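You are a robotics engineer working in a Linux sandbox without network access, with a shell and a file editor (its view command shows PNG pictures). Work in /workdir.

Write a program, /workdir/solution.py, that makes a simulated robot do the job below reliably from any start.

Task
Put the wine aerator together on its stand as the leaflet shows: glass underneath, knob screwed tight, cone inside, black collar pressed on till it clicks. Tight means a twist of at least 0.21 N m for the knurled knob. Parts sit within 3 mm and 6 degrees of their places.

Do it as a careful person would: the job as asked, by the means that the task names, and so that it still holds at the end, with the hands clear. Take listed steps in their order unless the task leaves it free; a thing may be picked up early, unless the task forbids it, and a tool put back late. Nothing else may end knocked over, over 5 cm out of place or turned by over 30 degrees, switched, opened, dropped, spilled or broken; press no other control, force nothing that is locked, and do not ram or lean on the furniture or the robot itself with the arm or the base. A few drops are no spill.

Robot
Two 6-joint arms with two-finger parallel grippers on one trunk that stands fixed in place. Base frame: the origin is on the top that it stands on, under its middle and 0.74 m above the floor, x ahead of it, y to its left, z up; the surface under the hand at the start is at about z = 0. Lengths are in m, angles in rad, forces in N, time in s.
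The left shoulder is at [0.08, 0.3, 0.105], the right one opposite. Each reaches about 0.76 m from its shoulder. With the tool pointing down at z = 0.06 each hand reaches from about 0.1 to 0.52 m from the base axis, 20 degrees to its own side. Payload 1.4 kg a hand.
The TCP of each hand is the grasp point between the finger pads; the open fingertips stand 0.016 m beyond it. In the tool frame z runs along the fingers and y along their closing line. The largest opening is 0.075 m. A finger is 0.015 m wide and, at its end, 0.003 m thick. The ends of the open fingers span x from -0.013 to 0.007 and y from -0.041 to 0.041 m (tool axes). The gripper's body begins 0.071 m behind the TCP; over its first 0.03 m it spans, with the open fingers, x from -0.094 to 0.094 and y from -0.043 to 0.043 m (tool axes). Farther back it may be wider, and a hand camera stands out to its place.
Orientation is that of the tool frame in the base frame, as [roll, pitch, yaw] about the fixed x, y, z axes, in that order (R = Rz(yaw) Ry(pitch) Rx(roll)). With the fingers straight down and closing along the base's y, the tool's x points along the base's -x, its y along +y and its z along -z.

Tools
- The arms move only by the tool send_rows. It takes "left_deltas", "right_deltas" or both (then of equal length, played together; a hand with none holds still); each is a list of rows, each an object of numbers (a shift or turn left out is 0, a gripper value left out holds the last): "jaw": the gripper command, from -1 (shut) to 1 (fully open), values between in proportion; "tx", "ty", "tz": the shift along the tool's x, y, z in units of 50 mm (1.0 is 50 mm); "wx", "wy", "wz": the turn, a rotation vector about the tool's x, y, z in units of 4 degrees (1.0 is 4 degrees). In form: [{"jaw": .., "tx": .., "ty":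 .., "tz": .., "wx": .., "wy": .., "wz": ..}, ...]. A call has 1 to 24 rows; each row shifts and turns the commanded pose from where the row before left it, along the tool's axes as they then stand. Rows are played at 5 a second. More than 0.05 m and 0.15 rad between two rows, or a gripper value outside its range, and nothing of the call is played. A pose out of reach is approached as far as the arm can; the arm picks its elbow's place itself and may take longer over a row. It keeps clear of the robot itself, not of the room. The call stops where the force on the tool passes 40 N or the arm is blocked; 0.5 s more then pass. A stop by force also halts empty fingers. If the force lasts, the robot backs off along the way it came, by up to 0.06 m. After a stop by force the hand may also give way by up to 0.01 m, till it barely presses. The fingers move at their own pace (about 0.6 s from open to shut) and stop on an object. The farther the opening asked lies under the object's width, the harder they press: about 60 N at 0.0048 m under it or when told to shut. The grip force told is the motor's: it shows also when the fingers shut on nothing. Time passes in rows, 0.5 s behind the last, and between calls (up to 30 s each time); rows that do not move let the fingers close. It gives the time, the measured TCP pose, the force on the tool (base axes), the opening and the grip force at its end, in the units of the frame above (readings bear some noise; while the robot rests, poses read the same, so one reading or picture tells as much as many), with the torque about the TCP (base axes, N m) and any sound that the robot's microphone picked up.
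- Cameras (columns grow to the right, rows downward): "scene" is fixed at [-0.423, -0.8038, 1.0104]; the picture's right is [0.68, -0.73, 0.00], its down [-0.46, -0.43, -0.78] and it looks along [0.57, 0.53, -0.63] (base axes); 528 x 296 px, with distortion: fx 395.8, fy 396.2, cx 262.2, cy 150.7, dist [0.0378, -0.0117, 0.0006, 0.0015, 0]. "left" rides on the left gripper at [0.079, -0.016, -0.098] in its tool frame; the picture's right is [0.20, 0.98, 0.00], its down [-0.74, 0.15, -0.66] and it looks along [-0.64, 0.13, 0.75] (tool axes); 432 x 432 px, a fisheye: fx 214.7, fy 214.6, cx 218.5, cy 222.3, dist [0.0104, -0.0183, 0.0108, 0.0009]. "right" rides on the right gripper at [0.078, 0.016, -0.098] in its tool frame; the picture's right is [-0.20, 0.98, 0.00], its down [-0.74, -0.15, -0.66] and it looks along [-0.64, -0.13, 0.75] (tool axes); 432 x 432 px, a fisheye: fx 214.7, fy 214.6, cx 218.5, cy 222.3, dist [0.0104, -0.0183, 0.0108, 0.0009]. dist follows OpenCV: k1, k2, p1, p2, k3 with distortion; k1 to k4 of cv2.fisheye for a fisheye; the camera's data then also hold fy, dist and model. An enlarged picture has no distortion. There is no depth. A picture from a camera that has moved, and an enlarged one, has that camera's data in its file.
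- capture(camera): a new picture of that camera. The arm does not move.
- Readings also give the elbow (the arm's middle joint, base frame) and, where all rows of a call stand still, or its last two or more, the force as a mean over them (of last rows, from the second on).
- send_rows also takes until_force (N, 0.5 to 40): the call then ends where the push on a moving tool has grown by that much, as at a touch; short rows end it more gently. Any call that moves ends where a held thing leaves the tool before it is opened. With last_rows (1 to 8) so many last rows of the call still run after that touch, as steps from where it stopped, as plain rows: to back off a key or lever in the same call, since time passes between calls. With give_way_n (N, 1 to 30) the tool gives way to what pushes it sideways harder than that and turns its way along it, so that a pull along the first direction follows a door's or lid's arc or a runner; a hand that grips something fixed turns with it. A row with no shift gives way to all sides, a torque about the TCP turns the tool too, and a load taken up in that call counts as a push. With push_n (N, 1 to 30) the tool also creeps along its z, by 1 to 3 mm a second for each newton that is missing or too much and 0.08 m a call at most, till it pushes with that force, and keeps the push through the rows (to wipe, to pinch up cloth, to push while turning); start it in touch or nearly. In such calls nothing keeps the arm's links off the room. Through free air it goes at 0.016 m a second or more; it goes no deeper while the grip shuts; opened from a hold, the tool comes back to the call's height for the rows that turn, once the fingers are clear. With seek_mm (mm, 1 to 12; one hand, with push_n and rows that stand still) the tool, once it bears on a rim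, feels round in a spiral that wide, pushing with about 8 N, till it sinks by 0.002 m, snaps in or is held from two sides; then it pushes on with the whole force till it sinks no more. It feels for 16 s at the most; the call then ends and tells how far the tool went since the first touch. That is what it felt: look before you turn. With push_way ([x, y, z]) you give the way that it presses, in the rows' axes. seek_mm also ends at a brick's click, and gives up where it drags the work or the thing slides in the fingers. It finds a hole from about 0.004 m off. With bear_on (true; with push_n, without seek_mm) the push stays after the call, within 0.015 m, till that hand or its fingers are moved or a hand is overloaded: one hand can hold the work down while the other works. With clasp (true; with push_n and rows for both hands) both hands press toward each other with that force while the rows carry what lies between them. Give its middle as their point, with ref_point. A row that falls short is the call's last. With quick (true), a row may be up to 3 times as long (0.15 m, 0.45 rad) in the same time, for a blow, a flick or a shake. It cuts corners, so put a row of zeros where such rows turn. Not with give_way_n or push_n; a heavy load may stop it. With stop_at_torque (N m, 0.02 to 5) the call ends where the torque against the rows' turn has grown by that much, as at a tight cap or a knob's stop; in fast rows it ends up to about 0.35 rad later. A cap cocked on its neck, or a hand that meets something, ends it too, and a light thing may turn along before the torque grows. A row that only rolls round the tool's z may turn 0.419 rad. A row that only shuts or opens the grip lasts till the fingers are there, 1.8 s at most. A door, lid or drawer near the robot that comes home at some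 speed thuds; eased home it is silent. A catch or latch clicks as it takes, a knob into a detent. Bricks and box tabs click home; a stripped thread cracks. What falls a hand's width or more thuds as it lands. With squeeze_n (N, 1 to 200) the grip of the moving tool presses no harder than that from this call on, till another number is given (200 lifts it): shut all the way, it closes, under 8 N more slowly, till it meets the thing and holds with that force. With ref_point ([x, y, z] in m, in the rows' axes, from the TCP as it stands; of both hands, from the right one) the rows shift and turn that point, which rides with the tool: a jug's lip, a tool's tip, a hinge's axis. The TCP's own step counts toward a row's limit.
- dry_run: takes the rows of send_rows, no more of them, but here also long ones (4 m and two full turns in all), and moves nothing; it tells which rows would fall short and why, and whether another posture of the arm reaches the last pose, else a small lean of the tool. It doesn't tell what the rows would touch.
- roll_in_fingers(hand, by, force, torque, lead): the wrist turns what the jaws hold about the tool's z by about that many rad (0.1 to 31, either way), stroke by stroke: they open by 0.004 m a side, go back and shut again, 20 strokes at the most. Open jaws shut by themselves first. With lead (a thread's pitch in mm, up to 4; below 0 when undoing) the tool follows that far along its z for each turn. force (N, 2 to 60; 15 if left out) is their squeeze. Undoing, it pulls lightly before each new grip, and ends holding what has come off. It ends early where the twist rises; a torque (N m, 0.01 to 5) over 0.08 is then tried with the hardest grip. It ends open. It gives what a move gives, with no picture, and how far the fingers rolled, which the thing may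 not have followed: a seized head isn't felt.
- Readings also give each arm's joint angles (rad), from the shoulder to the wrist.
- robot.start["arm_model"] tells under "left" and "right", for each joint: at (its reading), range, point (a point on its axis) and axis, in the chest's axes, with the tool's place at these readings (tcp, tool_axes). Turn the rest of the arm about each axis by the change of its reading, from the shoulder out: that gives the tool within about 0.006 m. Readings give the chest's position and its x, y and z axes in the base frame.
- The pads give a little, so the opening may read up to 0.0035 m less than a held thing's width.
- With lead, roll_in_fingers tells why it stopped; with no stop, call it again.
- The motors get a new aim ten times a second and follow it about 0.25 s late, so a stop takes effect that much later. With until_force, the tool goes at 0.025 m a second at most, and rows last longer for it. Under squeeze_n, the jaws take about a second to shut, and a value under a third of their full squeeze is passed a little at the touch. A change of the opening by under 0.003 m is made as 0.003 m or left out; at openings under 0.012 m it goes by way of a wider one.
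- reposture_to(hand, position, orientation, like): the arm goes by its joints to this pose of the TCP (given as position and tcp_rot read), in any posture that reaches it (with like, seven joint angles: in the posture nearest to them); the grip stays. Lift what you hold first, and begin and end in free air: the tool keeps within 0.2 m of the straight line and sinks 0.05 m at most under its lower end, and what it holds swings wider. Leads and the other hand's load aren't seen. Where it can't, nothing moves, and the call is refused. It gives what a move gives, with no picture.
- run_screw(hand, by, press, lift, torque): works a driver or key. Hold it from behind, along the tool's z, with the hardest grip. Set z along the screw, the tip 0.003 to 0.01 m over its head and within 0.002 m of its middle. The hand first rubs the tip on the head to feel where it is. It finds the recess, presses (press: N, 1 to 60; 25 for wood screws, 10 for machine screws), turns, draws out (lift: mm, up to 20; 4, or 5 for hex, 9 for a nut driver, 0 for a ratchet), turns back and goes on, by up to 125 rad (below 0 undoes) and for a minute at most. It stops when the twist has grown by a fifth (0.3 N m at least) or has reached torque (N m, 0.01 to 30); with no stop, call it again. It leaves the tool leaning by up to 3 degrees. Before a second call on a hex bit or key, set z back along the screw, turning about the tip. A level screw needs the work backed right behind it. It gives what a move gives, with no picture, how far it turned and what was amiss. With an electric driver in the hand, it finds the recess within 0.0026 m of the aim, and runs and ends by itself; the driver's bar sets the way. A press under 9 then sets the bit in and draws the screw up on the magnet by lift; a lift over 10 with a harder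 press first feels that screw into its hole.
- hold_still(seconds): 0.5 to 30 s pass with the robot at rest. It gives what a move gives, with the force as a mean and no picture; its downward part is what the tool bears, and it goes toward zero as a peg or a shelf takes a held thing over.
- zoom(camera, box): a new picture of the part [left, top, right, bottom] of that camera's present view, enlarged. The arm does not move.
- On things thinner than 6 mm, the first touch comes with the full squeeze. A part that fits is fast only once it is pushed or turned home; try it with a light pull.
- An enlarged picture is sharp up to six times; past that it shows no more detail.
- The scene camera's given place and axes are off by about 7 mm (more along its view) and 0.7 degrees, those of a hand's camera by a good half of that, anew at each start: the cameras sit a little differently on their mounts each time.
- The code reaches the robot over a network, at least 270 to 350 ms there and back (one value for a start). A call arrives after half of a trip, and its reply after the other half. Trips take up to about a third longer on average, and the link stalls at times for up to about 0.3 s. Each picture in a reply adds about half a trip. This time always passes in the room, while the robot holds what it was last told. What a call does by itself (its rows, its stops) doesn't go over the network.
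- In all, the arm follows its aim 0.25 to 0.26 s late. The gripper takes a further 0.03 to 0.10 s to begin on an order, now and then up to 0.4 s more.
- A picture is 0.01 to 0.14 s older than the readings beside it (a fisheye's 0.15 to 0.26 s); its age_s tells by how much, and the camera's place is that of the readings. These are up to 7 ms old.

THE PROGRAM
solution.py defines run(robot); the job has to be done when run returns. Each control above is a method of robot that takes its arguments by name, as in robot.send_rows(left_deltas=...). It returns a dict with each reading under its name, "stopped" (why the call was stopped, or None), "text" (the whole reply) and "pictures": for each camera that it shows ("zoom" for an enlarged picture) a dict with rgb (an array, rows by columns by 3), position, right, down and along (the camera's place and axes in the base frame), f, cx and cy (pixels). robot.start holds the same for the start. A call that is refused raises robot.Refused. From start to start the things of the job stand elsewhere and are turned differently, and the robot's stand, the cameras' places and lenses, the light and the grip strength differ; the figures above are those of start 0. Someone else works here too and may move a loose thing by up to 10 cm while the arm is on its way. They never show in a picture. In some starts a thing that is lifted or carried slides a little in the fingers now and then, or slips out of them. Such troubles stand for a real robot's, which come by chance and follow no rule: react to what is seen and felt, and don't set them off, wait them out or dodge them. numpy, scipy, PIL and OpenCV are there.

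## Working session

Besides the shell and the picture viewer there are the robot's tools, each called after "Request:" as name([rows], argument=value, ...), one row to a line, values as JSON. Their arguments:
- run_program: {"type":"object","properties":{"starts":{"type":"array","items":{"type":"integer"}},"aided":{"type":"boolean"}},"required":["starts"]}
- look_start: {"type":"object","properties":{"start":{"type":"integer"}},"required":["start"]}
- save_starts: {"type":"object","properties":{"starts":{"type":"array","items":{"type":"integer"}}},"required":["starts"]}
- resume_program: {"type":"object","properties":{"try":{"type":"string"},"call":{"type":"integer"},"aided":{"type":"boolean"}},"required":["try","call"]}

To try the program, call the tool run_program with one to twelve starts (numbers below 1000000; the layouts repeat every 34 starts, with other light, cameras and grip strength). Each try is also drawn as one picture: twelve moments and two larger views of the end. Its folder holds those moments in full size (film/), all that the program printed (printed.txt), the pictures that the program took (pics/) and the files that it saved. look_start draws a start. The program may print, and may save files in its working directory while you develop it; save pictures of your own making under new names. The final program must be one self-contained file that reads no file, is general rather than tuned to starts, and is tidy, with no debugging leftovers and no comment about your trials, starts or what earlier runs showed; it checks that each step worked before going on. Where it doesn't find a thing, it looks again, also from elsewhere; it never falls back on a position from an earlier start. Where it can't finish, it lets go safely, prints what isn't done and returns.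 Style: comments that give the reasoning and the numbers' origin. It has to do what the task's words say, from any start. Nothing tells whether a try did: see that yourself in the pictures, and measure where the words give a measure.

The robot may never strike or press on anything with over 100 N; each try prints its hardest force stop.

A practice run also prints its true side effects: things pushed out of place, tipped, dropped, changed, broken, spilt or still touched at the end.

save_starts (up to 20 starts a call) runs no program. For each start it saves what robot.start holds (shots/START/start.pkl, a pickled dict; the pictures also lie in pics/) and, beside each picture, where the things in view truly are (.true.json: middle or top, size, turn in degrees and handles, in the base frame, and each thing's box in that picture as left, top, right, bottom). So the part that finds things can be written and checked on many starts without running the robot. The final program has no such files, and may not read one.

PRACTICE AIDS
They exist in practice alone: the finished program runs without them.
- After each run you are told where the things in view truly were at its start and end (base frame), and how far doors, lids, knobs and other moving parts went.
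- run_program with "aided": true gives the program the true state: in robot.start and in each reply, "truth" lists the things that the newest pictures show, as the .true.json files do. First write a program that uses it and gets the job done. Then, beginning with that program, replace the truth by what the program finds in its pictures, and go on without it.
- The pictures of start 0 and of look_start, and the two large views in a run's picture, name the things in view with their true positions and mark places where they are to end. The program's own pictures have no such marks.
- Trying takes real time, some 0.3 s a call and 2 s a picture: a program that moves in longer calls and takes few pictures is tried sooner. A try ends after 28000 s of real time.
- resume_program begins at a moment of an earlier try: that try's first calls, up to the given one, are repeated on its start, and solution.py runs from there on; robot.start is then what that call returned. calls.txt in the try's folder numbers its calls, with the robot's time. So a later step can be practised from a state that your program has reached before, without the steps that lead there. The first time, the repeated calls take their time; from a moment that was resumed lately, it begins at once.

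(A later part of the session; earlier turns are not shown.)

```bash
cd /workdir && cat src/plan.py
```

```text
@dataclasses.dataclass
class Grip:
    """A way to hold a part."""
    hand: str
    tool: np.ndarray   # the tool's pose in the part's frame
    width: float
    cost: float
    bite: np.ndarray   # the point between the pads, in the part's frame
    turns: float       # how freely the part turns about its axis there, from 0 to 1

    def play(self, mm, degrees):
        """A covariance for the part's pose in the fingers. They centre it and square it up, but let it slide and swivel."""
        closing = self.tool[:3, 1]
        A = own_twists(pose(np.c_[np.cross(closing, UP), closing, UP], self.bite))
        return A @ spread(mm * np.array([1, 0.3, 1]), degrees * np.array([0.3, 1, self.turns])) @ A.T

    @property
    def key(self):
        return self.hand, self.tool.tobytes()

    @property
    def opening(self):
        """Coming in, the jaws leave 9 mm a side for what is not known of the part's place."""
        return min(self.width + 0.018, 0.075)

    @property
    def parting(self):
        """Letting go, 6 mm a side will do, and 4 mm on the cone's stem."""
        return min(self.width + (0.012 if self.width > 0.015 else 0.008), 0.075)


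@dataclasses.dataclass
class Visit:
    """How a hand comes to a part, or leaves it, at one place."""
    cost: float
    grip: Grip
    spin: np.ndarray = None   # a turn about the part's axis under which it looks the same
    way: np.ndarray = None    # from the grip to where the open jaws are clear of it


@dataclasses.dataclass
class Plan:
    """How to take a part and set it down: in its seat, or at a spot on the table."""
    cost: float
    take: Visit = None
    give: Visit = None
    spot: np.ndarray = None


def cheapest(options):
    return min((option for option in options if np.isfinite(option.cost)), key=lambda option: option.cost, default=None)


def spins(name):
    n = STEPS[name].ways or 36
    return turn(2, np.arange(n) * 2 * np.pi / n)


def grips(name, steep=False):
    """The jaws close across the part's axis and lean about their closing line.

    With a positive lean the camera is low and sees under the part; about 30 degrees is best for that, and for the
    wrist's reach over the stand. Steep leans are for a part that lies on its side."""
    step = STEPS[name]
    leans = (-55, -42, -30, -18, -5, 10, 20, 28, 36, 43, 48, 53, 60) + ((-85, -70, 68, 76, 88) if steep else ())
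    for k, (bite, width, turns) in enumerate(step.bites):
        for a, lean, hand in itertools.product(np.radians(turns), leans, SIDE):
            tool = shift(*np.array(bite) / 1000) @ turn(2, a) @ turn(1, np.pi - np.radians(lean)) @ shift(z=-step.pad / 1000)
            turning = 0 if not step.ways else 1 if len(turns) > 2 else 0.05
            yield Grip(hand, tool, width / 1000, 0.4 * k + abs(np.sin(a)) + abs(lean - 30) / 60, np.array(bite) / 1000, turning)


def moved_by(T, way):
    return pose(p=way) @ T


def push_bias(hand, q, point, force):
    """By how much the soft joints' aim has to lead for the tool to bear straight down at a point."""
    return joint_twists(hand, q).T @ np.r_[-force * UP, np.cross(point, -force * UP)] / STIFFNESS


def outside(hull, P):
    """How far points lie outside a convex outline on the table."""
    return (P[..., :2] @ hull.equations[:, :2].T + hull.equations[:, 2]).max(-1)


class Planner:
    """Finds grips and paths that are in reach and keep clear of all that the belief holds."""

    def __init__(self, belief):
        self.belief = belief
        self.rest = {hand: belief.joints[hand] for hand in SIDE}
        around = np.array([unit(v) for v in itertools.product((-1, 0, 1), repeat=2)])
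        robot = np.vstack([MAST_BALLS[:, :4], *(np.column_stack(arm_balls(hand, self.rest[hand], 0.075)[:2]) for hand in SIDE)])
        plates = [(0.06 + x, 0.3 * s + y) for x in (-0.035, 0.035) for y in (-0.1, 0.1) for s in (1, -1)]
        self.free = ConvexHull(np.vstack([(robot[:, None, :2] + robot[:, None, 3:] * around).reshape(-1, 2), plates]))
        self.table, self.floor = None, 0
        self.failed = collections.Counter()
        self.barred = {hand: [] for hand in SIDE}

    def map_room(self):
        """Walls may be near, but none runs between the robot and the things; between the things there is table."""
        things = self.things()
        feet = {name: apply(T, SHAPES[name].skin)[:, :2] for name, T in things.items()}
        self.free = ConvexHull(np.vstack([self.free.points, *feet.values()]))
        self.table = ConvexHull(np.vstack([*feet.values(), [(0.06, -0.2), (0.06, 0.2), (0.2, 0)]]))

    def solve(self, hand, T):
        """The joints as they are to read for a true tool pose, and their margin to the limits."""
        q, margin = ik(hand, T)
        q = q - self.belief.correction(hand)
        return q, np.minimum(margin + 0.03, np.minimum(q - Q_LOW, Q_HIGH - q).min(-1))

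    def things(self, without=()):
        b = self.belief
        return {name: b.pose(name) for name in SHAPES if name in b.local and name not in without and b.parent[name] not in SIDE}

    def clearance(self, hand, Q, opening, things, other_joints, load=None):
        """For each row of joints: the least room beyond the wanted air, up to 0.03 m, and the reach out of known space."""
        P, radii, air = arm_balls(hand, Q + self.belief.correction(hand), opening, load)
        gap = P[..., 2] - self.floor
        need = radii + air
        for name, T in things.items():
            shape = SHAPES[name]
            near = np.linalg.norm(P - apply(T, shape.middle), axis=-1) < shape.radius + need + 0.03
            if near.any():
                gap[near] = np.minimum(gap[near], shape.distance(apply(inv(T), P[near])) - (0.015 if name == "leaflet" else 0))
        other = OTHER[hand]
        centres, r, _ = arm_balls(other, other_joints, 0.075)
        fixed = np.vstack([MAST_BALLS[:12, :4] + [0, 0, 0, 0.004], np.c_[centres, r + 0.02][r > 0.01]])
        big = radii > 0.0025
        gap[:, big] = np.minimum(gap[:, big], Balls(fixed[:, :3], fixed[:, 3]).distance(P[:, big]))
        own = len(UPPER_BALLS) + len(FORE_BALLS)
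        gap[:, own:] = np.minimum(gap[:, own:], guard_distance(P[:, own:]))
        for k in range(len(UPPER_BALLS)):
            gap[:, own + 2:] = np.minimum(gap[:, own + 2:], np.linalg.norm(P[:, own + 2:] - P[:, k:k + 1], axis=-1) - radii[k])
        return np.minimum((gap - need).min(-1), 0.03), np.maximum(outside(self.free, P[:, big]) + radii[big], 0).max(-1)

    def cost(self, hand, stations, opening, things):
        """What speaks against each of several series of tool poses; infinite where one is out of reach or collides."""
        Q, margin = self.solve(hand, stations)
        margin = margin.min(0)
        cost = 3 * np.maximum(0.3 - margin, 0) + 0.5 * abs(Q[0, :, 4]) + 0.15 * abs(Q[0, :, 5])
        cost[margin < 0.05] = np.inf
        for q in self.barred[hand]:
            cost += 5 * np.exp(-(((Q - q) / 0.5) ** 2).sum(-1)).max(0)
        room, over = np.ones(len(cost)), np.zeros(len(cost))
        for rows in Q:
            ok = np.isfinite(cost)
            if not ok.any():
                break
            r, o = self.clearance(hand, rows[ok], opening, things, self.rest[OTHER[hand]])
            room[ok], over[ok] = np.minimum(room[ok], r), np.maximum(over[ok], o)
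            cost[(room < 0) | (over > 0.12)] = np.inf
        return cost + 100 * np.maximum(0.004 - room, 0) + 12 * over

    def visit(self, name, grip, T, rise, opening, turns=None, extra=None):
        """The best way to have the part at pose T in this grip, with room to raise it and for the open jaws to come or go.

        The jaws come along their own line; where the arm lacks the reach for that, from above or level."""
        turns = spins(name) if turns is None else turns
        tool = T @ turns @ grip.tool
        things = {**self.things(), name: T}
        cost = self.cost(grip.hand, np.array([moved_by(tool, u * rise * UP) for u in (0, 0.5, 1)]), opening, things)
        cost += 0 if extra is None else extra(tool)
        best = np.argsort(cost)[:min(8, np.isfinite(cost).sum())]
        back = -tool[best, :3, 2]
        options = []
        for k, way in enumerate((back, 0.7 * unit(0.2 * back + UP), unit(back * [1, 1, 0.25]))):
            stations = np.array([moved_by(tool[best], u * STAND_OFF * way) for u in (0.3, 0.6, 1)])
            total = grip.cost + self.failed[name, grip.key] + cost[best] + 0.5 * self.cost(grip.hand, stations, opening, things) + 0.5 * k
            options += [Visit(c, grip, turns[i], STAND_OFF * w) for c, i, w in zip(total, best, way)]
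        return cheapest(options) or Visit(np.inf, grip)

    def rise(self, name):
        """How far a part is lifted straight up; from a seat it has to come all the way out."""
        return 0.03 if self.belief.parent[name] is None else STEPS[name].depth / 1000 + HOVER

    def take(self, name, grip):
        return self.visit(name, grip, self.belief.pose(name), self.rise(name), grip.opening)

    def give(self, name, grip):
        """How to set a part into its seat, with the seat's mouth in the camera's view and, for the collar, room to press."""
        step = STEPS[name]
        T = self.belief.pose(step.on) @ seat_of(name)
        mouth = T[:3, 3] + step.depth / 1000 * UP

        def extra(tool):
            ray = unit(apply(inv(moved_by(tool, (step.depth / 1000 + 0.004) * UP) @ MOUNT[grip.hand]), mouth[None])[:, 0])
            cost = 10 * np.maximum(np.arccos(ray[:, 2]) - 0.7, 0)
            if name == "collar":
                Q = self.solve(grip.hand, tool)[0]
                Q = Q + [push_bias(grip.hand, q, mouth, PRESS) for q in Q]
                cost += 20 * np.maximum(0.05 - np.minimum(Q - Q_LOW, Q_HIGH - Q).min(-1), 0)
            return cost

        return self.visit(name, grip, T, step.depth / 1000 + HOVER, grip.parting, extra=extra)

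    def relay(self, name, takes, gives, later):
        """A free place on the table where one grip can set the part down and another can take it up again later."""
        shape, things = SHAPES[name], {**later.things([name]), **self.things([name])}
        rests = RESTS[name][:2 if name == "column" else 1]
        rng = np.random.default_rng(0)
        kind = rng.integers(len(rests), size=4000)
        poses = pose(p=rng.uniform([0.05, -0.7, 0], [0.6, 0.7, 0], (4000, 3))) @ turn(2, rng.uniform(0, 2 * np.pi, 4000)) @ rests[kind]
        P = apply(poses, shape.skin)
        robot = np.vstack([MAST_BALLS[:2], *FOOT_BALLS.values()])
        room = np.min([Balls(robot[:, :3], robot[:, 3] + 0.05).distance(P), *(SHAPES[n].distance(apply(inv(T), P)) for n, T in things.items())], (0, 2))
        good = np.nonzero((room > 0.03) & (outside(self.table, P).max(1) < 0))[0][:500 if STEPS[name].ways else 80]
        # Stood on end, the column tips at 7 degrees: that is the last choice.
        poses, total, chosen = poses[good], 8 * np.maximum(0.08 - room[good], 0) + 7 * kind[good], []
        for planner, visits in ((self, takes), (later, gives))[:2 if gives else 1]:
            visits = [v for hand in SIDE for v in sorted((v for v in visits if v.grip.hand == hand), key=lambda v: v.cost)[:12]]
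            costs, things = [], planner.things([name])
            for v in visits:
                tool = (poses[:, None] @ spins(name)[::1 if STEPS[name].ways else 2] @ v.grip.tool).reshape(-1, 4, 4)
                stations = np.array([tool, moved_by(tool, 0.03 * UP), moved_by(tool, -STAND_OFF * tool[:, :3, 2])])
                costs.append(v.cost + planner.cost(v.grip.hand, stations, v.grip.opening, things).reshape(len(poses), -1).min(1))
            total = total + np.min(costs, 0)
            chosen.append([visits[i] for i in np.argmin(costs, 0)])
        for i in np.argsort(total)[:min(10, np.isfinite(total).sum())]:
            give = self.visit(name, chosen[0][i].grip, poses[i], 0.03, chosen[0][i].grip.opening)
            if np.isfinite(give.cost):
                return Plan(total[i] + 3, chosen[0][i], give, poses[i])
        return Plan(np.inf)

    def takes(self, name):
        lying = self.belief.pose(name)[2, 2] < 0.7
        return [take for grip in grips(name, lying or name == "column") if np.isfinite((take := self.take(name, grip)).cost)]

    def gives(self, name):
        return [give for grip in grips(name, name == "column") if np.isfinite((give := self.give(name, grip)).cost)]

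    def direct(self, name, takes):
        return cheapest(Plan(take.cost + give.cost, take, give) for take in takes for give in [self.give(name, take.grip)])

    def plan(self, name, held=None):
        """How to bring a part to its seat; by way of the table, where no one grip serves well at both ends."""
        takes = [Visit(0, held)] if held else self.takes(name)
        plans = [self.direct(name, takes) or Plan(np.inf)]
        if plans[0].cost > 9 and takes and (gives := self.gives(name)):
            plans.append(self.relay(name, takes, gives, self))
        return cheapest(plans)

    def rescue(self, name):
        """How to move a part now, if the growing stand would bar the way to it by the time of its step."""
        later = copy.copy(self)
        later.belief = copy.deepcopy(self.belief)
        for other in itertools.takewhile(name.__ne__, STEPS):
            later.belief.put(other, STEPS[other].on, seat_of(other), spread(0, 0))
        costs = [min((take.cost for take in planner.takes(name)), default=np.inf) for planner in (self, later)]
        if costs[1] > costs[0] + 1.5 and (gives := later.gives(name)):
            return cheapest([self.relay(name, self.takes(name), gives, later)])
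        return None

    def strokes(self):
        """The grip, the arrival and half the arc for turning the knob; 100 degrees at most, for the wrist's sake."""
        step = np.radians(5)
        turns, things = turn(2, np.arange(72) * step), self.things()
        options = []
        for grip in grips("knob"):
            ends = [self.belief.pose("column") @ shift(z=z) for z in (KNOB_HOME, seat_of("knob")[2, 3])]
            cost = self.cost(grip.hand, np.array([T @ turns @ grip.tool for T in ends]), grip.parting, {n: T for n, T in things.items() if n != "knob"})
            for half in (10, 8, 6, 4, 3):
                worst = np.max([np.roll(cost, k) for k in range(-half, half + 1)], 0)
                if np.isfinite(worst.min()):
                    visit = self.visit("knob", grip, ends[1], 0, grip.opening, turns[[worst.argmin()]])
                    visit.cost, visit.half = visit.cost + worst.min() + 16 / half, half * step
                    options.append(visit)
        return cheapest(options)

    def choose_rest(self, hand):
        """A high pose for the idle arm: out of the other's way to the stand, inside the space that is known to be free,
        and with its camera on the stand. Each time this is asked anew, the directions that were chosen before count less."""
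        bends = ((-0.15, 1.25, 1.2), (-0.15, 1.25, 1.4), (-0.15, 0.85, 1.3))
        Q = np.array([[yaw, *bend, side, roll] for yaw in np.radians(np.arange(-60, 91, 15)) for bend in bends
                      for side in (0, -0.4, 0.4, -0.8, 0.8) for roll in (0, -0.8, 0.8, -1.5, 1.5)])
        room, over = self.clearance(hand, Q, 0.075, self.things(), self.rest[OTHER[hand]])
        P, base = arm_balls(hand, Q, 0.075)[0][:, len(UPPER_BALLS):], self.belief.pose("base")[:3, 3]
        lane = np.linspace(base + 0.25 * UP, [0.06, -0.3 * SIDE[hand], 0.35], 6)
        far = np.linalg.norm(P[:, :, None] - lane, axis=-1).min(1)
        rays = unit(apply(inv(fk(hand, Q) @ MOUNT[hand]), base + np.outer([0, 0.2], UP)))
        askew = np.clip(np.arccos(rays[..., 2]).max(1) - 0.65, 0, 1)
        cost = 100 * (0.03 - room) + 12 * over + 5 * np.maximum(0.4 - far[:, 0], 0) + 8 * np.maximum(0.25 - far.min(1), 0)
        cost += askew + abs(Q[:, [0, 4, 5]]) @ [0.1, 0.1, 0.03] + [self.failed[hand, round(yaw / 0.6)] for yaw in Q[:, 0]]
        self.rest[hand] = Q[cost.argmin()]
        self.failed[hand, round(self.rest[hand][0] / 0.6)] += 1

    def lookouts(self, hand):
        """High poses from which a hand's camera looks down over the table, and what speaks against each."""
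        bends = ((-0.15, 1.25, 1.45), (-0.5, 1.7, 1.45), (0.1, 1.3, 1.45))
        Q = np.array([[yaw, *bend, side, 0] for yaw in np.radians(np.arange(-75, 91, 15)) for bend in bends for side in (0, -0.35, 0.35)])
        room, over = self.clearance(hand, Q, 0.075, self.things(), self.belief.joints[OTHER[hand]])
        good = (room > 0.02) & (over < 0.1)
        return Q[good], 10 * over[good]

    def path(self, hand, start, goal, opening, load=None):
        """Joint waypoints from start to goal, or None: the shortest way through a net of poses, its legs checked as needed.

        The net is first made of raised and drawn-in poses over both ends, then also of random ones near these."""
        things, other = self.things(), self.belief.joints[OTHER[hand]]
        ends = np.array([start, goal])
        room, over = self.clearance(hand, ends, opening, things, other, load)

        def vias(q):
            T = fk(hand, q)
            inward = np.r_[[0.06, 0.3 * SIDE[hand]] - T[:2, 3], 0]
            moves = [z * UP + pull * unit(inward) for z in (0.03, 0.07, 0.13, 0.22, 0.32) for pull in (0, np.linalg.norm(inward) - 0.27)]
            return [*ik(hand, moved_by(T, moves))[0], [q[0], -0.15, 1.25, 1.2, 0, 0], [q[0], -0.15, 0.85, 1.3, 0, 0]]

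        def allowed(Q, most, limit):
            """The room asked for grows from what there is at the ends to the most on the way."""
            away = np.linalg.norm(fk(hand, Q)[:, None, :3, 3] - fk(hand, ends)[:, :3, 3], axis=-1)
            wanted = np.minimum((np.minimum(room, 0.004) - 0.003 + 7 * most * away).min(1), most)
            have, out = self.clearance(hand, Q, opening, things, other, load)
            return (have >= wanted) & (out < over.max() + limit)

        rng = np.random.default_rng(0)
        seeds = np.array([*ends, *vias(start), *vias(goal)])
        for extra, most, limit in ((0, 0.02, 0.02), (0, 0.02, 0.06), (120, 0.015, 0.06), (200, 0.006, 0.15)):
            nodes = seeds[rng.integers(len(seeds), size=extra)] + rng.normal(size=(extra, 6)) * rng.uniform(0.05, 0.4, (extra, 1))
            nodes = np.clip(np.vstack([seeds[2:], nodes]), Q_LOW + 0.06, Q_HIGH - 0.06)
            nodes = np.vstack([ends, nodes[allowed(nodes, most, limit)]])
            tips = fk(hand, nodes)[:, :3, 3]
            length = np.linalg.norm(tips - tips[:, None], axis=-1) + 0.05 * abs(nodes - nodes[:, None]).sum(-1) + 0.03
            checked = set()
            for _ in range(600):
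                before = dijkstra(length, indices=1, return_predecessors=True)[1]
                if before[0] < 0:
                    break
                way = [0]
                while way[-1] != 1:
                    way.append(before[way[-1]])
                legs = [leg for leg in zip(way, way[1:]) if leg not in checked]
                if not legs:
                    return nodes[way]
                i, j = legs[-1] if legs[-1][1] == 1 else legs[0]
                if allowed(np.linspace(nodes[i], nodes[j], 2 + int(abs(nodes[i] - nodes[j]).max() / 0.04)), most, limit).all():
                    checked |= {(i, j), (j, i)}
                else:
                    length[i, j] = length[j, i] = np.inf
        return None
```

```bash
cd /workdir && cat src/fit.py src/parts.py src/cam.py src/shape.py
```

```text
def soft_picture(view):
    if not hasattr(view, "soft"):
        a = np.sqrt(view.rgb.astype(np.float32) + 12)
        a = a @ np.float32([[1 / 3, 0.8, 0.4], [1 / 3, 0, -0.8], [1 / 3, -0.8, 0.4]])
        a[..., 0], a[..., 1:] = cv2.GaussianBlur(a[..., 0], (0, 0), 0.7), cv2.GaussianBlur(a[..., 1:], (0, 0), 1.2)
        view.soft = a
        view.gy, view.gx = np.gradient(a, axis=(0, 1))
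        view.grain = max(0.012, float(np.percentile(np.linalg.norm(view.gx, axis=2)[view.rgb.max(2) > 25], 50)))
    return view.soft


def visible_edges(shape, eye, step):
    E = shape.edges(eye, step)
    E = E[E[:, 6] > 0]
    return E if shape.clear else E[~shape.hides(E[:, :3], eye)]


def outline(view, shape, T, others=(), px=4.0, margin=3):
    """The edge points of a shape at pose T that the view can see."""
    eye = apply(inv(T), view.T[:3, 3])
    E = visible_edges(shape, eye, px * np.linalg.norm(eye - shape.middle) / view.f[0])
    u = view.project(apply(T, E[:, :3]))
    E = E[(u > margin).all(1) & (u < view.size - 1 - margin).all(1)]
    for other, To, slack in others:
        if not other.clear:
            back = inv(To)
            E = E[~other.hides(apply(back @ T, E[:, :3]), apply(back, view.T[:3, 3]), slack)]
    return E


def in_picture(view, T, E):
    P = apply(T, E[:, :3])
    u = view.project(P)
    t = unit(view.project(P + 1e-4 * E[:, 3:6] @ T[:3, :3].T) - u)
    return P, u, t[:, ::-1] * [-1, 1]


def contrast(view, u, n, offsets):
    """How strongly the picture changes across the edge at each offset, from 0 to 1."""
    soft_picture(view)
    at = (u[:, None, None] + offsets[:, None, None] * n[:, None, None] + np.array([-1.5, 0, 1.5])[:, None] * (n[:, ::-1] * [-1, 1])[:, None, None])
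    at = at.astype(np.float32).reshape(len(u), -1, 2)
    gx, gy = (cv2.remap(g, at, None, cv2.INTER_LINEAR).reshape(len(u), -1, 3, 3).mean(2) for g in (view.gx, view.gy))
    nx, ny = n[:, 0, None, None], n[:, 1, None, None]
    across, along = np.linalg.norm(gx * nx + gy * ny, axis=2), np.linalg.norm(gx * ny - gy * nx, axis=2)
    return across, np.maximum(across - along, 0) ** 2 / (across ** 2 + (3 * view.grain) ** 2)


def nearest_edges(view, u, n, reach):
    s = np.arange(-reach - 1, reach + 1.01, 0.5)
    g, sure = contrast(view, u, n, s)
    a, b, c = g[:, :-2], g[:, 1:-1], g[:, 2:]
    score = np.where((b >= a) & (b > c), sure[:, 1:-1], 0)
    k = (score * np.exp(-(s[1:-1] / reach) ** 2)).argmax(1)
    i = np.arange(len(u))
    a, b, c = a[i, k], b[i, k], c[i, k]
    return s[k + 1] + 0.25 * np.clip((a - c) / np.minimum(a - 2 * b + c, -1e-9), -1, 1), score[i, k]


def nudge(T, x, centre):
    R = rot(x[3:])
    return pose(R, centre + x[:3] - R @ centre) @ T


def pixel_slopes(view, P, u, n, origin):
    """By how many pixels each edge point moves across its edge for a shift, and a turn about the origin."""
    J = ((view.project(P + 1e-5 * np.eye(3)[:, None]) - u) * n).sum(-1).T / 1e-5
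    return np.c_[J, np.cross(P - origin, J)]


def refine(view, E, T, info, reaches=(4, 3, 2, 1.5, 1.5), T0=None):
    T0 = T if T0 is None else T0
    for reach in reaches:
        P, u, n = in_picture(view, T, E)
        d, w = nearest_edges(view, u, n, reach)
        J, off = pixel_slopes(view, P, u, n, T[:3, 3]), between(T0, T)
        x = np.zeros(6)
        for scale in (reach / 2, reach / 3, reach / 3):
            k = w * E[:, 6] / (1 + ((d - J @ x) / scale) ** 2) ** 2
            H = (J.T * k) @ J / 4
            x = np.linalg.solve(H + info, (J.T * k) @ d / 4 - info @ off)
        T = nudge(T, x, T[:3, 3])
    return T, H, float(k.sum() / E[:, 6].sum())


def weakest_support(view, E, T):
    """The share of an outline that lies on edges, among those of its points that hold it against the least resisted shift.

    One long straight edge, the table's say, bears out a third of the column's outline, but next to nothing of this."""
    P, u, n = in_picture(view, T, E)
    d, w = nearest_edges(view, u, n, 1.5)
    J = pixel_slopes(view, P, u, n, T[:3, 3])[:, :3]
    return np.linalg.eigvals(np.linalg.pinv(J.T @ J) @ (J.T * w / (1 + 4 * d * d) ** 2) @ J).real.min()


def edge_maps(view, blur):
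    """For twelve directions, how much more like an edge each pixel is than its surroundings."""
    if not hasattr(view, "maps"):
        soft_picture(view)
        sharp = []
        for a in np.arange(12) * np.pi / 12:
            c, s = np.float32(np.cos(a)), np.float32(np.sin(a))
            smear = np.zeros((7, 7), np.float32)
            for t in np.linspace(-2.4, 2.4, 9):
                smear[int(round(3 + t * c)), int(round(3 - t * s))] += 1 / 9
            across, along = (np.sqrt(cv2.transform(cv2.filter2D(g, -1, smear) ** 2, np.ones((1, 3))))
                             for g in (view.gx * c + view.gy * s, view.gx * s - view.gy * c))
            sharp.append(np.maximum(across - along, 0) ** 2 / (across ** 2 + np.float32(2.5 * view.grain) ** 2))
        view.maps = {0: sharp}
    if blur not in view.maps:
        maps = np.array([cv2.GaussianBlur(m, (0, 0), blur) - 0.7 * cv2.blur(m, (int(6 * blur + 10) | 1,) * 2) for m in view.maps[0]])
        maps[:, [0, -1]] = maps[:, :, [0, -1]] = 0
        view.maps[blur] = maps * np.float32(np.hypot(blur, 1.5) / 2)
    return view.maps[blur]


def edge_scores(view, E, poses, blur):
    """How well an outline lies on the picture's edges at each of many poses."""
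    maps, out = edge_maps(view, blur), []
    E = E.astype(np.float32)
    for i in range(0, len(poses), 500):
        T = (inv(view.T) @ poses[i:i + 500]).astype(np.float32)
        u = view.pixels(apply(T, E[:, :3]))
        t = view.pixels(apply(T, E[:, :3] + 0.001 * E[:, 3:6])) - u
        way = np.rint(np.arctan2(t[..., 0], -t[..., 1]) * (12 / np.pi)).astype(int) % 12
        x, y = (np.clip(u[..., k] + 0.5, 0, view.size[k] - 1).astype(int) for k in (0, 1))
        out.append(maps[way, y, x] @ E[:, 6] / max(E[:, 6].sum(), 1))
    return np.concatenate(out)


def nudged(T, X):
    return pose(rot(X[:, 3:]) @ T[:3, :3], T[:3, 3] + X[:, :3])


def search(view, E, T0, cov, keep=5):
    """Likely poses: draw many, keep the best that differ, and draw round those again on sharper maps."""
    E = E[np.linspace(0, len(E) - 1, min(len(E), 110)).astype(int)]
    J = pixel_slopes(view, *in_picture(view, T0, E), T0[:3, 3])
    metric, info = J.T @ J / len(J), np.linalg.inv(cov)
    rng = np.random.default_rng(0)
    scatter = np.sqrt(np.trace(metric @ cov))
    blur = float(np.clip(2 ** np.round(np.log2(scatter / 3.5)), 1, 16))
    X = rng.multivariate_normal(np.zeros(6), 2 * cov, int(np.clip(600 * scatter, 600, 9000)), check_valid="ignore")
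    X[0] = 0
    while True:
        score = edge_scores(view, E, nudged(T0, X), blur) - 0.0015 * ((X @ info) * X).sum(1)
        best = []
        for _ in range(keep if blur == 1 else 16):
            best.append(X[score.argmax()])
            score[(((X - best[-1]) @ metric) * (X - best[-1])).sum(1) < (1.3 * blur) ** 2] = -9
        if blur == 1:
            return nudged(T0, np.array(best))
        steps = rng.multivariate_normal(np.zeros(6), np.linalg.inv(info + metric / (0.45 * blur) ** 2), 200, check_valid="ignore")
        steps[0] = 0
        X = (np.array(best)[:, None] + steps).reshape(-1, 6)
        blur /= 2


def locate(view, shape, T0, cov, others=()):
    """Fit a shape whose pose is T0 with covariance cov (shift, then turn about its origin)."""
    E = outline(view, shape, T0, others)
    if len(E) < 20:
        return T0, np.zeros((6, 6)), 0.0
    info = np.linalg.inv(cov)
    fits = [refine(view, E, T, info, (4, 3, 2, 1.5), T0) for T in (T0, *search(view, E, T0, cov))]
    T = max(fits, key=lambda fit: fit[2] - 0.002 * between(T0, fit[0]) @ info @ between(T0, fit[0]))[0]
    E = outline(view, shape, T, others, 3.0)
    if len(E) < 20:
        return T0, np.zeros((6, 6)), 0.0
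    return refine(view, E, T, info, (3, 2, 1.5, 1.5), T0)


def fit_floor(view, P, origin):
    """The error that a fit keeps however many edge points it has, from the model's dimensions and the edges' blur."""
    middle = P.mean(0)
    ray = middle - view.T[:3, 3]
    far, size = np.linalg.norm(ray), np.sqrt(((P - middle) ** 2).sum(1).mean())
    side = 0.00012 + 0.25 * far / view.f[0]
    cov = np.diag([side ** 2] * 3 + [(0.7 * side / size) ** 2] * 3)
    cov[:3, :3] += np.outer(ray, ray) * (0.5 * side / size) ** 2
    A = about(origin - middle)
    return A @ cov @ A.T

PARTS = {
    "base": Shape(
        Lathe([(0, 3), (55, 3), (55, 19.2), (54.2, 20), (0, 20)], box=(35, 0)),
        Lathe([(10.3, 20), (16, 20), (16, 60), (12.5, 60), (10.3, 57.8)], at=(-50, 0, 0), box=(0, 0)),
        Lathe([(30.6, 20), (35, 20), (35, 26), (32.5, 26), (30.6, 23.8)], at=(40, 0, 0))),
    "dish": Shape(Lathe([(0, 0), (28.5, 0), (30, 1.5), (30, 17), (27.5, 17), (26, 15.5), (26, 4), (0, 4)])),
    "glass": Shape(Lathe([(0, 0), (23.2, 0), (25.9, 74), (24, 74, 0), (21.5, 6, 0), (0, 6)]), clear=True),
    "column": Shape(
        Lathe([(0, 0), (8.6, 0), (10, 1.4), (10, 130), (7, 130), (7, 144), (5.8, 145), (0, 145)], box=(0, 0)),
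        Lathe([(0, 145), (4, 145), (4, 157.8), (3, 159), (0, 159)])),
    "arm": Shape(
        Lathe([(8.7, 0), (17, 0), (17, 16.4), (8.7, 16.4), (7.2, 15), (7.2, 1.6)], box=(0, 0)),
        Lathe([(0, 0), (11.9, 0), (11.9, 15.3), (0, 15.3)], at=(42, 0, 0), box=(15, 0)),
        Lathe([(15.1, 0), (25.6, 0), (25.6, 16.4), (17.1, 16.4), (15.1, 14.5)], at=(90, 0, 0))),
    "knob": Shape(Lathe([(0, 0), (11, 0), (11, 6), (16, 6), (16, 19.5), (14, 22), (0, 22)])),
    "body": Shape(Lathe([(0, 0), (14, 0), (14.8, 1), (14.8, 49.7), (23, 49.7), (23, 86), (21, 86), (19, 84), (19, 54.5), (0, 54.5)])),
    "cone": Shape(Lathe([(0, 0), (15.6, 0), (18, 2.4), (18, 4), (6, 14), (6, 43), (4, 45), (0, 45)])),
    "collar": Shape(Lathe([(25.4, 0), (28.3, 0), (28.3, 44), (26.6, 44), (25, 42.4), (25, 20), (19, 16), (19, 8), (23.3, 8), (23.3, 2.7)])),
    "sieve": Shape(Lathe([(0, 0), (20.6, 0), (24.6, 5), (24.6, 11.9), (28.3, 11.9), (28.3, 23), (23.6, 23), (21.5, 21), (21.5, 5.6), (0, 5.6)])),
}

class View:
    def __init__(self, pic):
        self.rgb = pic["rgb"]
        self.T = pose(Rotation.from_matrix(np.array([pic["right"], pic["down"], pic["along"]]).T).as_matrix(), pic["position"])
        self.f = np.array([pic["f"], pic.get("fy", pic["f"])])
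        self.c = np.array([pic["cx"], pic["cy"]])
        self.model = pic.get("model")
        self.dist = pic.get("dist")
        self.size = np.array(self.rgb.shape[1::-1])

    def pixels(self, P):
        x, y, z = P[..., 0], P[..., 1], P[..., 2]
        if self.model == "fisheye":
            k, r = self.dist, np.hypot(x, y) + 1e-12
            t = np.minimum(np.arctan2(r, z), 1.5)
            s = t * (1 + t * t * (k[0] + t * t * (k[1] + t * t * (k[2] + t * t * k[3])))) / r
            x, y = x * s, y * s
        else:
            z = np.maximum(z, 1e-3)
            x, y = x / z, y / z
            if self.model == "radial":
                k, r2 = self.dist, np.minimum(x * x + y * y, 2.0)
                s = 1 + r2 * (k[0] + r2 * (k[1] + r2 * k[4]))
                x, y = x * s + 2 * k[2] * x * y + k[3] * (r2 + 2 * x * x), y * s + k[2] * (r2 + 2 * y * y) + 2 * k[3] * x * y
        return np.stack([x * float(self.f[0]) + float(self.c[0]), y * float(self.f[1]) + float(self.c[1])], -1)

    def project(self, P):
        return self.pixels((np.asarray(P) - self.T[:3, 3]) @ self.T[:3, :3])

    def halved(self):
        """The same view with half as many pixels each way, and so with half the grain."""
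        half = copy.copy(self)
        half.size, half.f, half.c = self.size // 2, self.f / 2, (self.c - 0.5) / 2
        half.rgb = cv2.resize(self.rgb[:2 * half.size[1], :2 * half.size[0]], tuple(half.size.tolist()), interpolation=cv2.INTER_AREA)
        return half

    def box(self, P):
        """The pixel box to enlarge so as to see the points P. A fisheye's enlargement spans the box's straightened corners."""
        C = (P - self.T[:3, 3]) @ self.T[:3, :3]
        flat = np.clip(C[:, :2] / np.maximum(C[:, 2:], 0.01), -1.5, 1.5)
        middle = (flat.min(0) + flat.max(0)) / 2
        half = self.size / self.f * max((np.ptp(flat, axis=0) * self.f / self.size).max(), 1 / 6) / 2
        if half.max() > 0.8:
            return None
        t, o = np.linspace(-1, 1, 9), np.ones(9)
        left, top, right, bottom = (self.pixels(np.c_[middle + half * np.c_[x, y], o]) for x, y in ((-o, t), (t, -o), (o, t), (t, o)))
        low = np.clip([left[:, 0].max(), top[:, 1].max()], 0, self.size - 24)
        high = np.clip([right[:, 0].min(), bottom[:, 1].min()], low + 24, self.size)
        return [*low.tolist(), *high.tolist()]

def edge_points(a, b, step, weight):
    n = max(1, int(round(np.linalg.norm(b - a) / step)))
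    t = (np.arange(n)[:, None] + 0.5) / n
    return np.c_[a + t * (b - a), np.tile(unit(b - a), (n, 1)), np.full(n, weight)]


class Lathe:
    CELL = 0.00025

    def __init__(self, profile, at=(0, 0, 0), box=None):
        p = np.array([(*v, 1)[:3] for v in profile], float)
        self.rz, self.weight = p[:, :2] / 1000, p[:, 2]
        self.at = np.array(at) / 1000
        self.box = None if box is None else np.array(box) / 1000
        self.table = None

    def raster(self):
        self.cell = max(self.CELL, np.ptp(self.rz, axis=0).max() / 800)
        self.low, self.high = np.array([0, self.rz[:, 1].min() - 0.002]), self.rz.max(0) + 0.002
        grid = np.stack(np.meshgrid(*[np.arange(a, b + self.cell, self.cell) for a, b in zip(self.low, self.high)], indexing="ij"), -1)
        poly = np.where((self.rz[:, :1] == 0) & (np.arange(2) == 0), -1.0, self.rz)
        poly = np.array([q for a, b, c in zip(self.rz, poly, np.roll(self.rz, 1, 0)) for q in ((a,) if a[0] else (b, a) if c[0] == 0 else (a, b))])
        dist, inside = np.full(grid.shape[:2], np.inf), np.zeros(grid.shape[:2], bool)
        for a, b in zip(poly, np.roll(poly, -1, 0)):
            t = np.clip((grid - a) @ (b - a) / max((b - a) @ (b - a), 1e-12), 0, 1)
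            dist = np.minimum(dist, np.linalg.norm(grid - a - t[..., None] * (b - a), axis=-1))
            if a[1] != b[1]:
                cut = a[0] + (grid[..., 1] - a[1]) * (b[0] - a[0]) / (b[1] - a[1])
                inside ^= ((a[1] > grid[..., 1]) != (b[1] > grid[..., 1])) & (grid[..., 0] < cut)
        self.table = np.where(inside, -dist, dist).astype(np.float32)

    def distance(self, P):
        if self.table is None:
            self.raster()
        x, y, z = P[..., 0] - self.at[0], P[..., 1] - self.at[1], P[..., 2] - self.at[2]
        r = np.hypot(x, y) if self.box is None else np.maximum(np.maximum(abs(x) - self.box[0], abs(y) - self.box[1]), 0)
        rc, zc = np.minimum(r, self.high[0]), np.clip(z, self.low[1], self.high[1])
        d = self.table[(rc / self.cell + 0.5).astype(int), ((zc - self.low[1]) / self.cell + 0.5).astype(int)]
        out = np.hypot(r - rc, z - zc)
        return np.where(out > 0, np.hypot(d, out), d)

    def edges(self, eye, step):
        """Points, directions and weights of the creases and, seen from eye, the outlines."""
        out = []

        def corners(r, z):
            return np.c_[np.array([[1, 1], [-1, 1], [-1, -1], [1, -1]]) * (self.box + r), np.full(4, z)]

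        x, y, height = eye - self.at
        for (r, z), w, (r2, z2), w2 in zip(self.rz, self.weight, np.roll(self.rz, -1, 0), np.roll(self.weight, -1)):
            if r == 0:
                continue
            if self.box is not None:
                c = corners(r, z)
                for a, b, e in zip(c, np.roll(c, -1, 0), corners(r2, z2)):
                    if w:
                        out.append(edge_points(a, b, step, w))
                    if r2 and abs(z2 - z) > 0.0045:
                        out.append(edge_points(a, e, step, max(w, w2)))
                continue
            if w:
                t = np.linspace(0, 2 * np.pi, max(8, int(2 * np.pi * r / step)), endpoint=False)
                o = np.ones_like(t)
                out.append(np.c_[r * np.cos(t), r * np.sin(t), z * o, -np.sin(t), np.cos(t), 0 * o, w * o])
            if z2 > z + 0.0035:
                c = (r + (r2 - r) / (z2 - z) * (height - z)) / max(np.hypot(x, y), 1e-6)
                for t in np.arctan2(y, x) + np.array([-1, 1]) * np.arccos(np.clip(c, -1, 1)):
                    way = np.array([np.cos(t), np.sin(t), 0])
                    out.append(edge_points(r * way + z * UP, r2 * way + z2 * UP, step, float(abs(c) < 1)))
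        out = np.vstack(out)
        out[:, :3] += self.at
        return out

    def corners(self):
        r = self.rz[:, 0].max() + (np.zeros(2) if self.box is None else self.box)
        return self.at + np.array([[-r[0], -r[1], self.rz[:, 1].min()], [r[0], r[1], self.rz[:, 1].max()]])


class Shape:
    def __init__(self, *solids, clear=False):
        self.solids, self.clear = solids, clear
        c = np.vstack([s.corners() for s in solids])
        self.low, self.high = c.min(0), c.max(0)
        self.middle, self.radius = (self.low + self.high) / 2, np.linalg.norm(self.high - self.low) / 2

    def distance(self, P):
        return np.min([s.distance(P) for s in self.solids], 0)

    def edges(self, eye, step):
        return np.vstack([s.edges(eye, step) for s in self.solids])

    def hides(self, P, eye, slack=-0.0003):
        """Which points lie behind this shape, by marching along the rays to the eye."""
        hidden = np.zeros(len(P), bool)
        way = unit(eye - P)
        mid = ((self.middle - P) * way).sum(1)
        half = np.sqrt(np.maximum((self.radius + 0.005) ** 2 - ((self.middle - P) ** 2).sum(1) + mid ** 2, 0))
        t, end = np.maximum(mid - half, 0), np.minimum(mid + half, np.linalg.norm(eye - P, axis=1))
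        live = np.nonzero(t < end)[0]
        while len(live):
            steps = t[live, None] + np.arange(6) * 0.0012
            d = self.distance(P[live, None] + steps[..., None] * way[live, None])
            hidden[live] = (d < slack).any(1)
            t[live] = steps[:, -1] + np.maximum(d[:, -1] - slack, 0.0012)
            live = live[~hidden[live] & (t[live] < end[live])]
        return hidden

    def skin(self):
        """Some points that span the surface."""
        P = self.edges(np.array([1.0, 0, 0]), 0.004)[:, :3]
        picked = [0]
        gap = np.linalg.norm(P - P[0], axis=1)
        while len(picked) < 40:
            picked.append(gap.argmax())
            gap = np.minimum(gap, np.linalg.norm(P - P[picked[-1]], axis=1))
        return P[picked]
```

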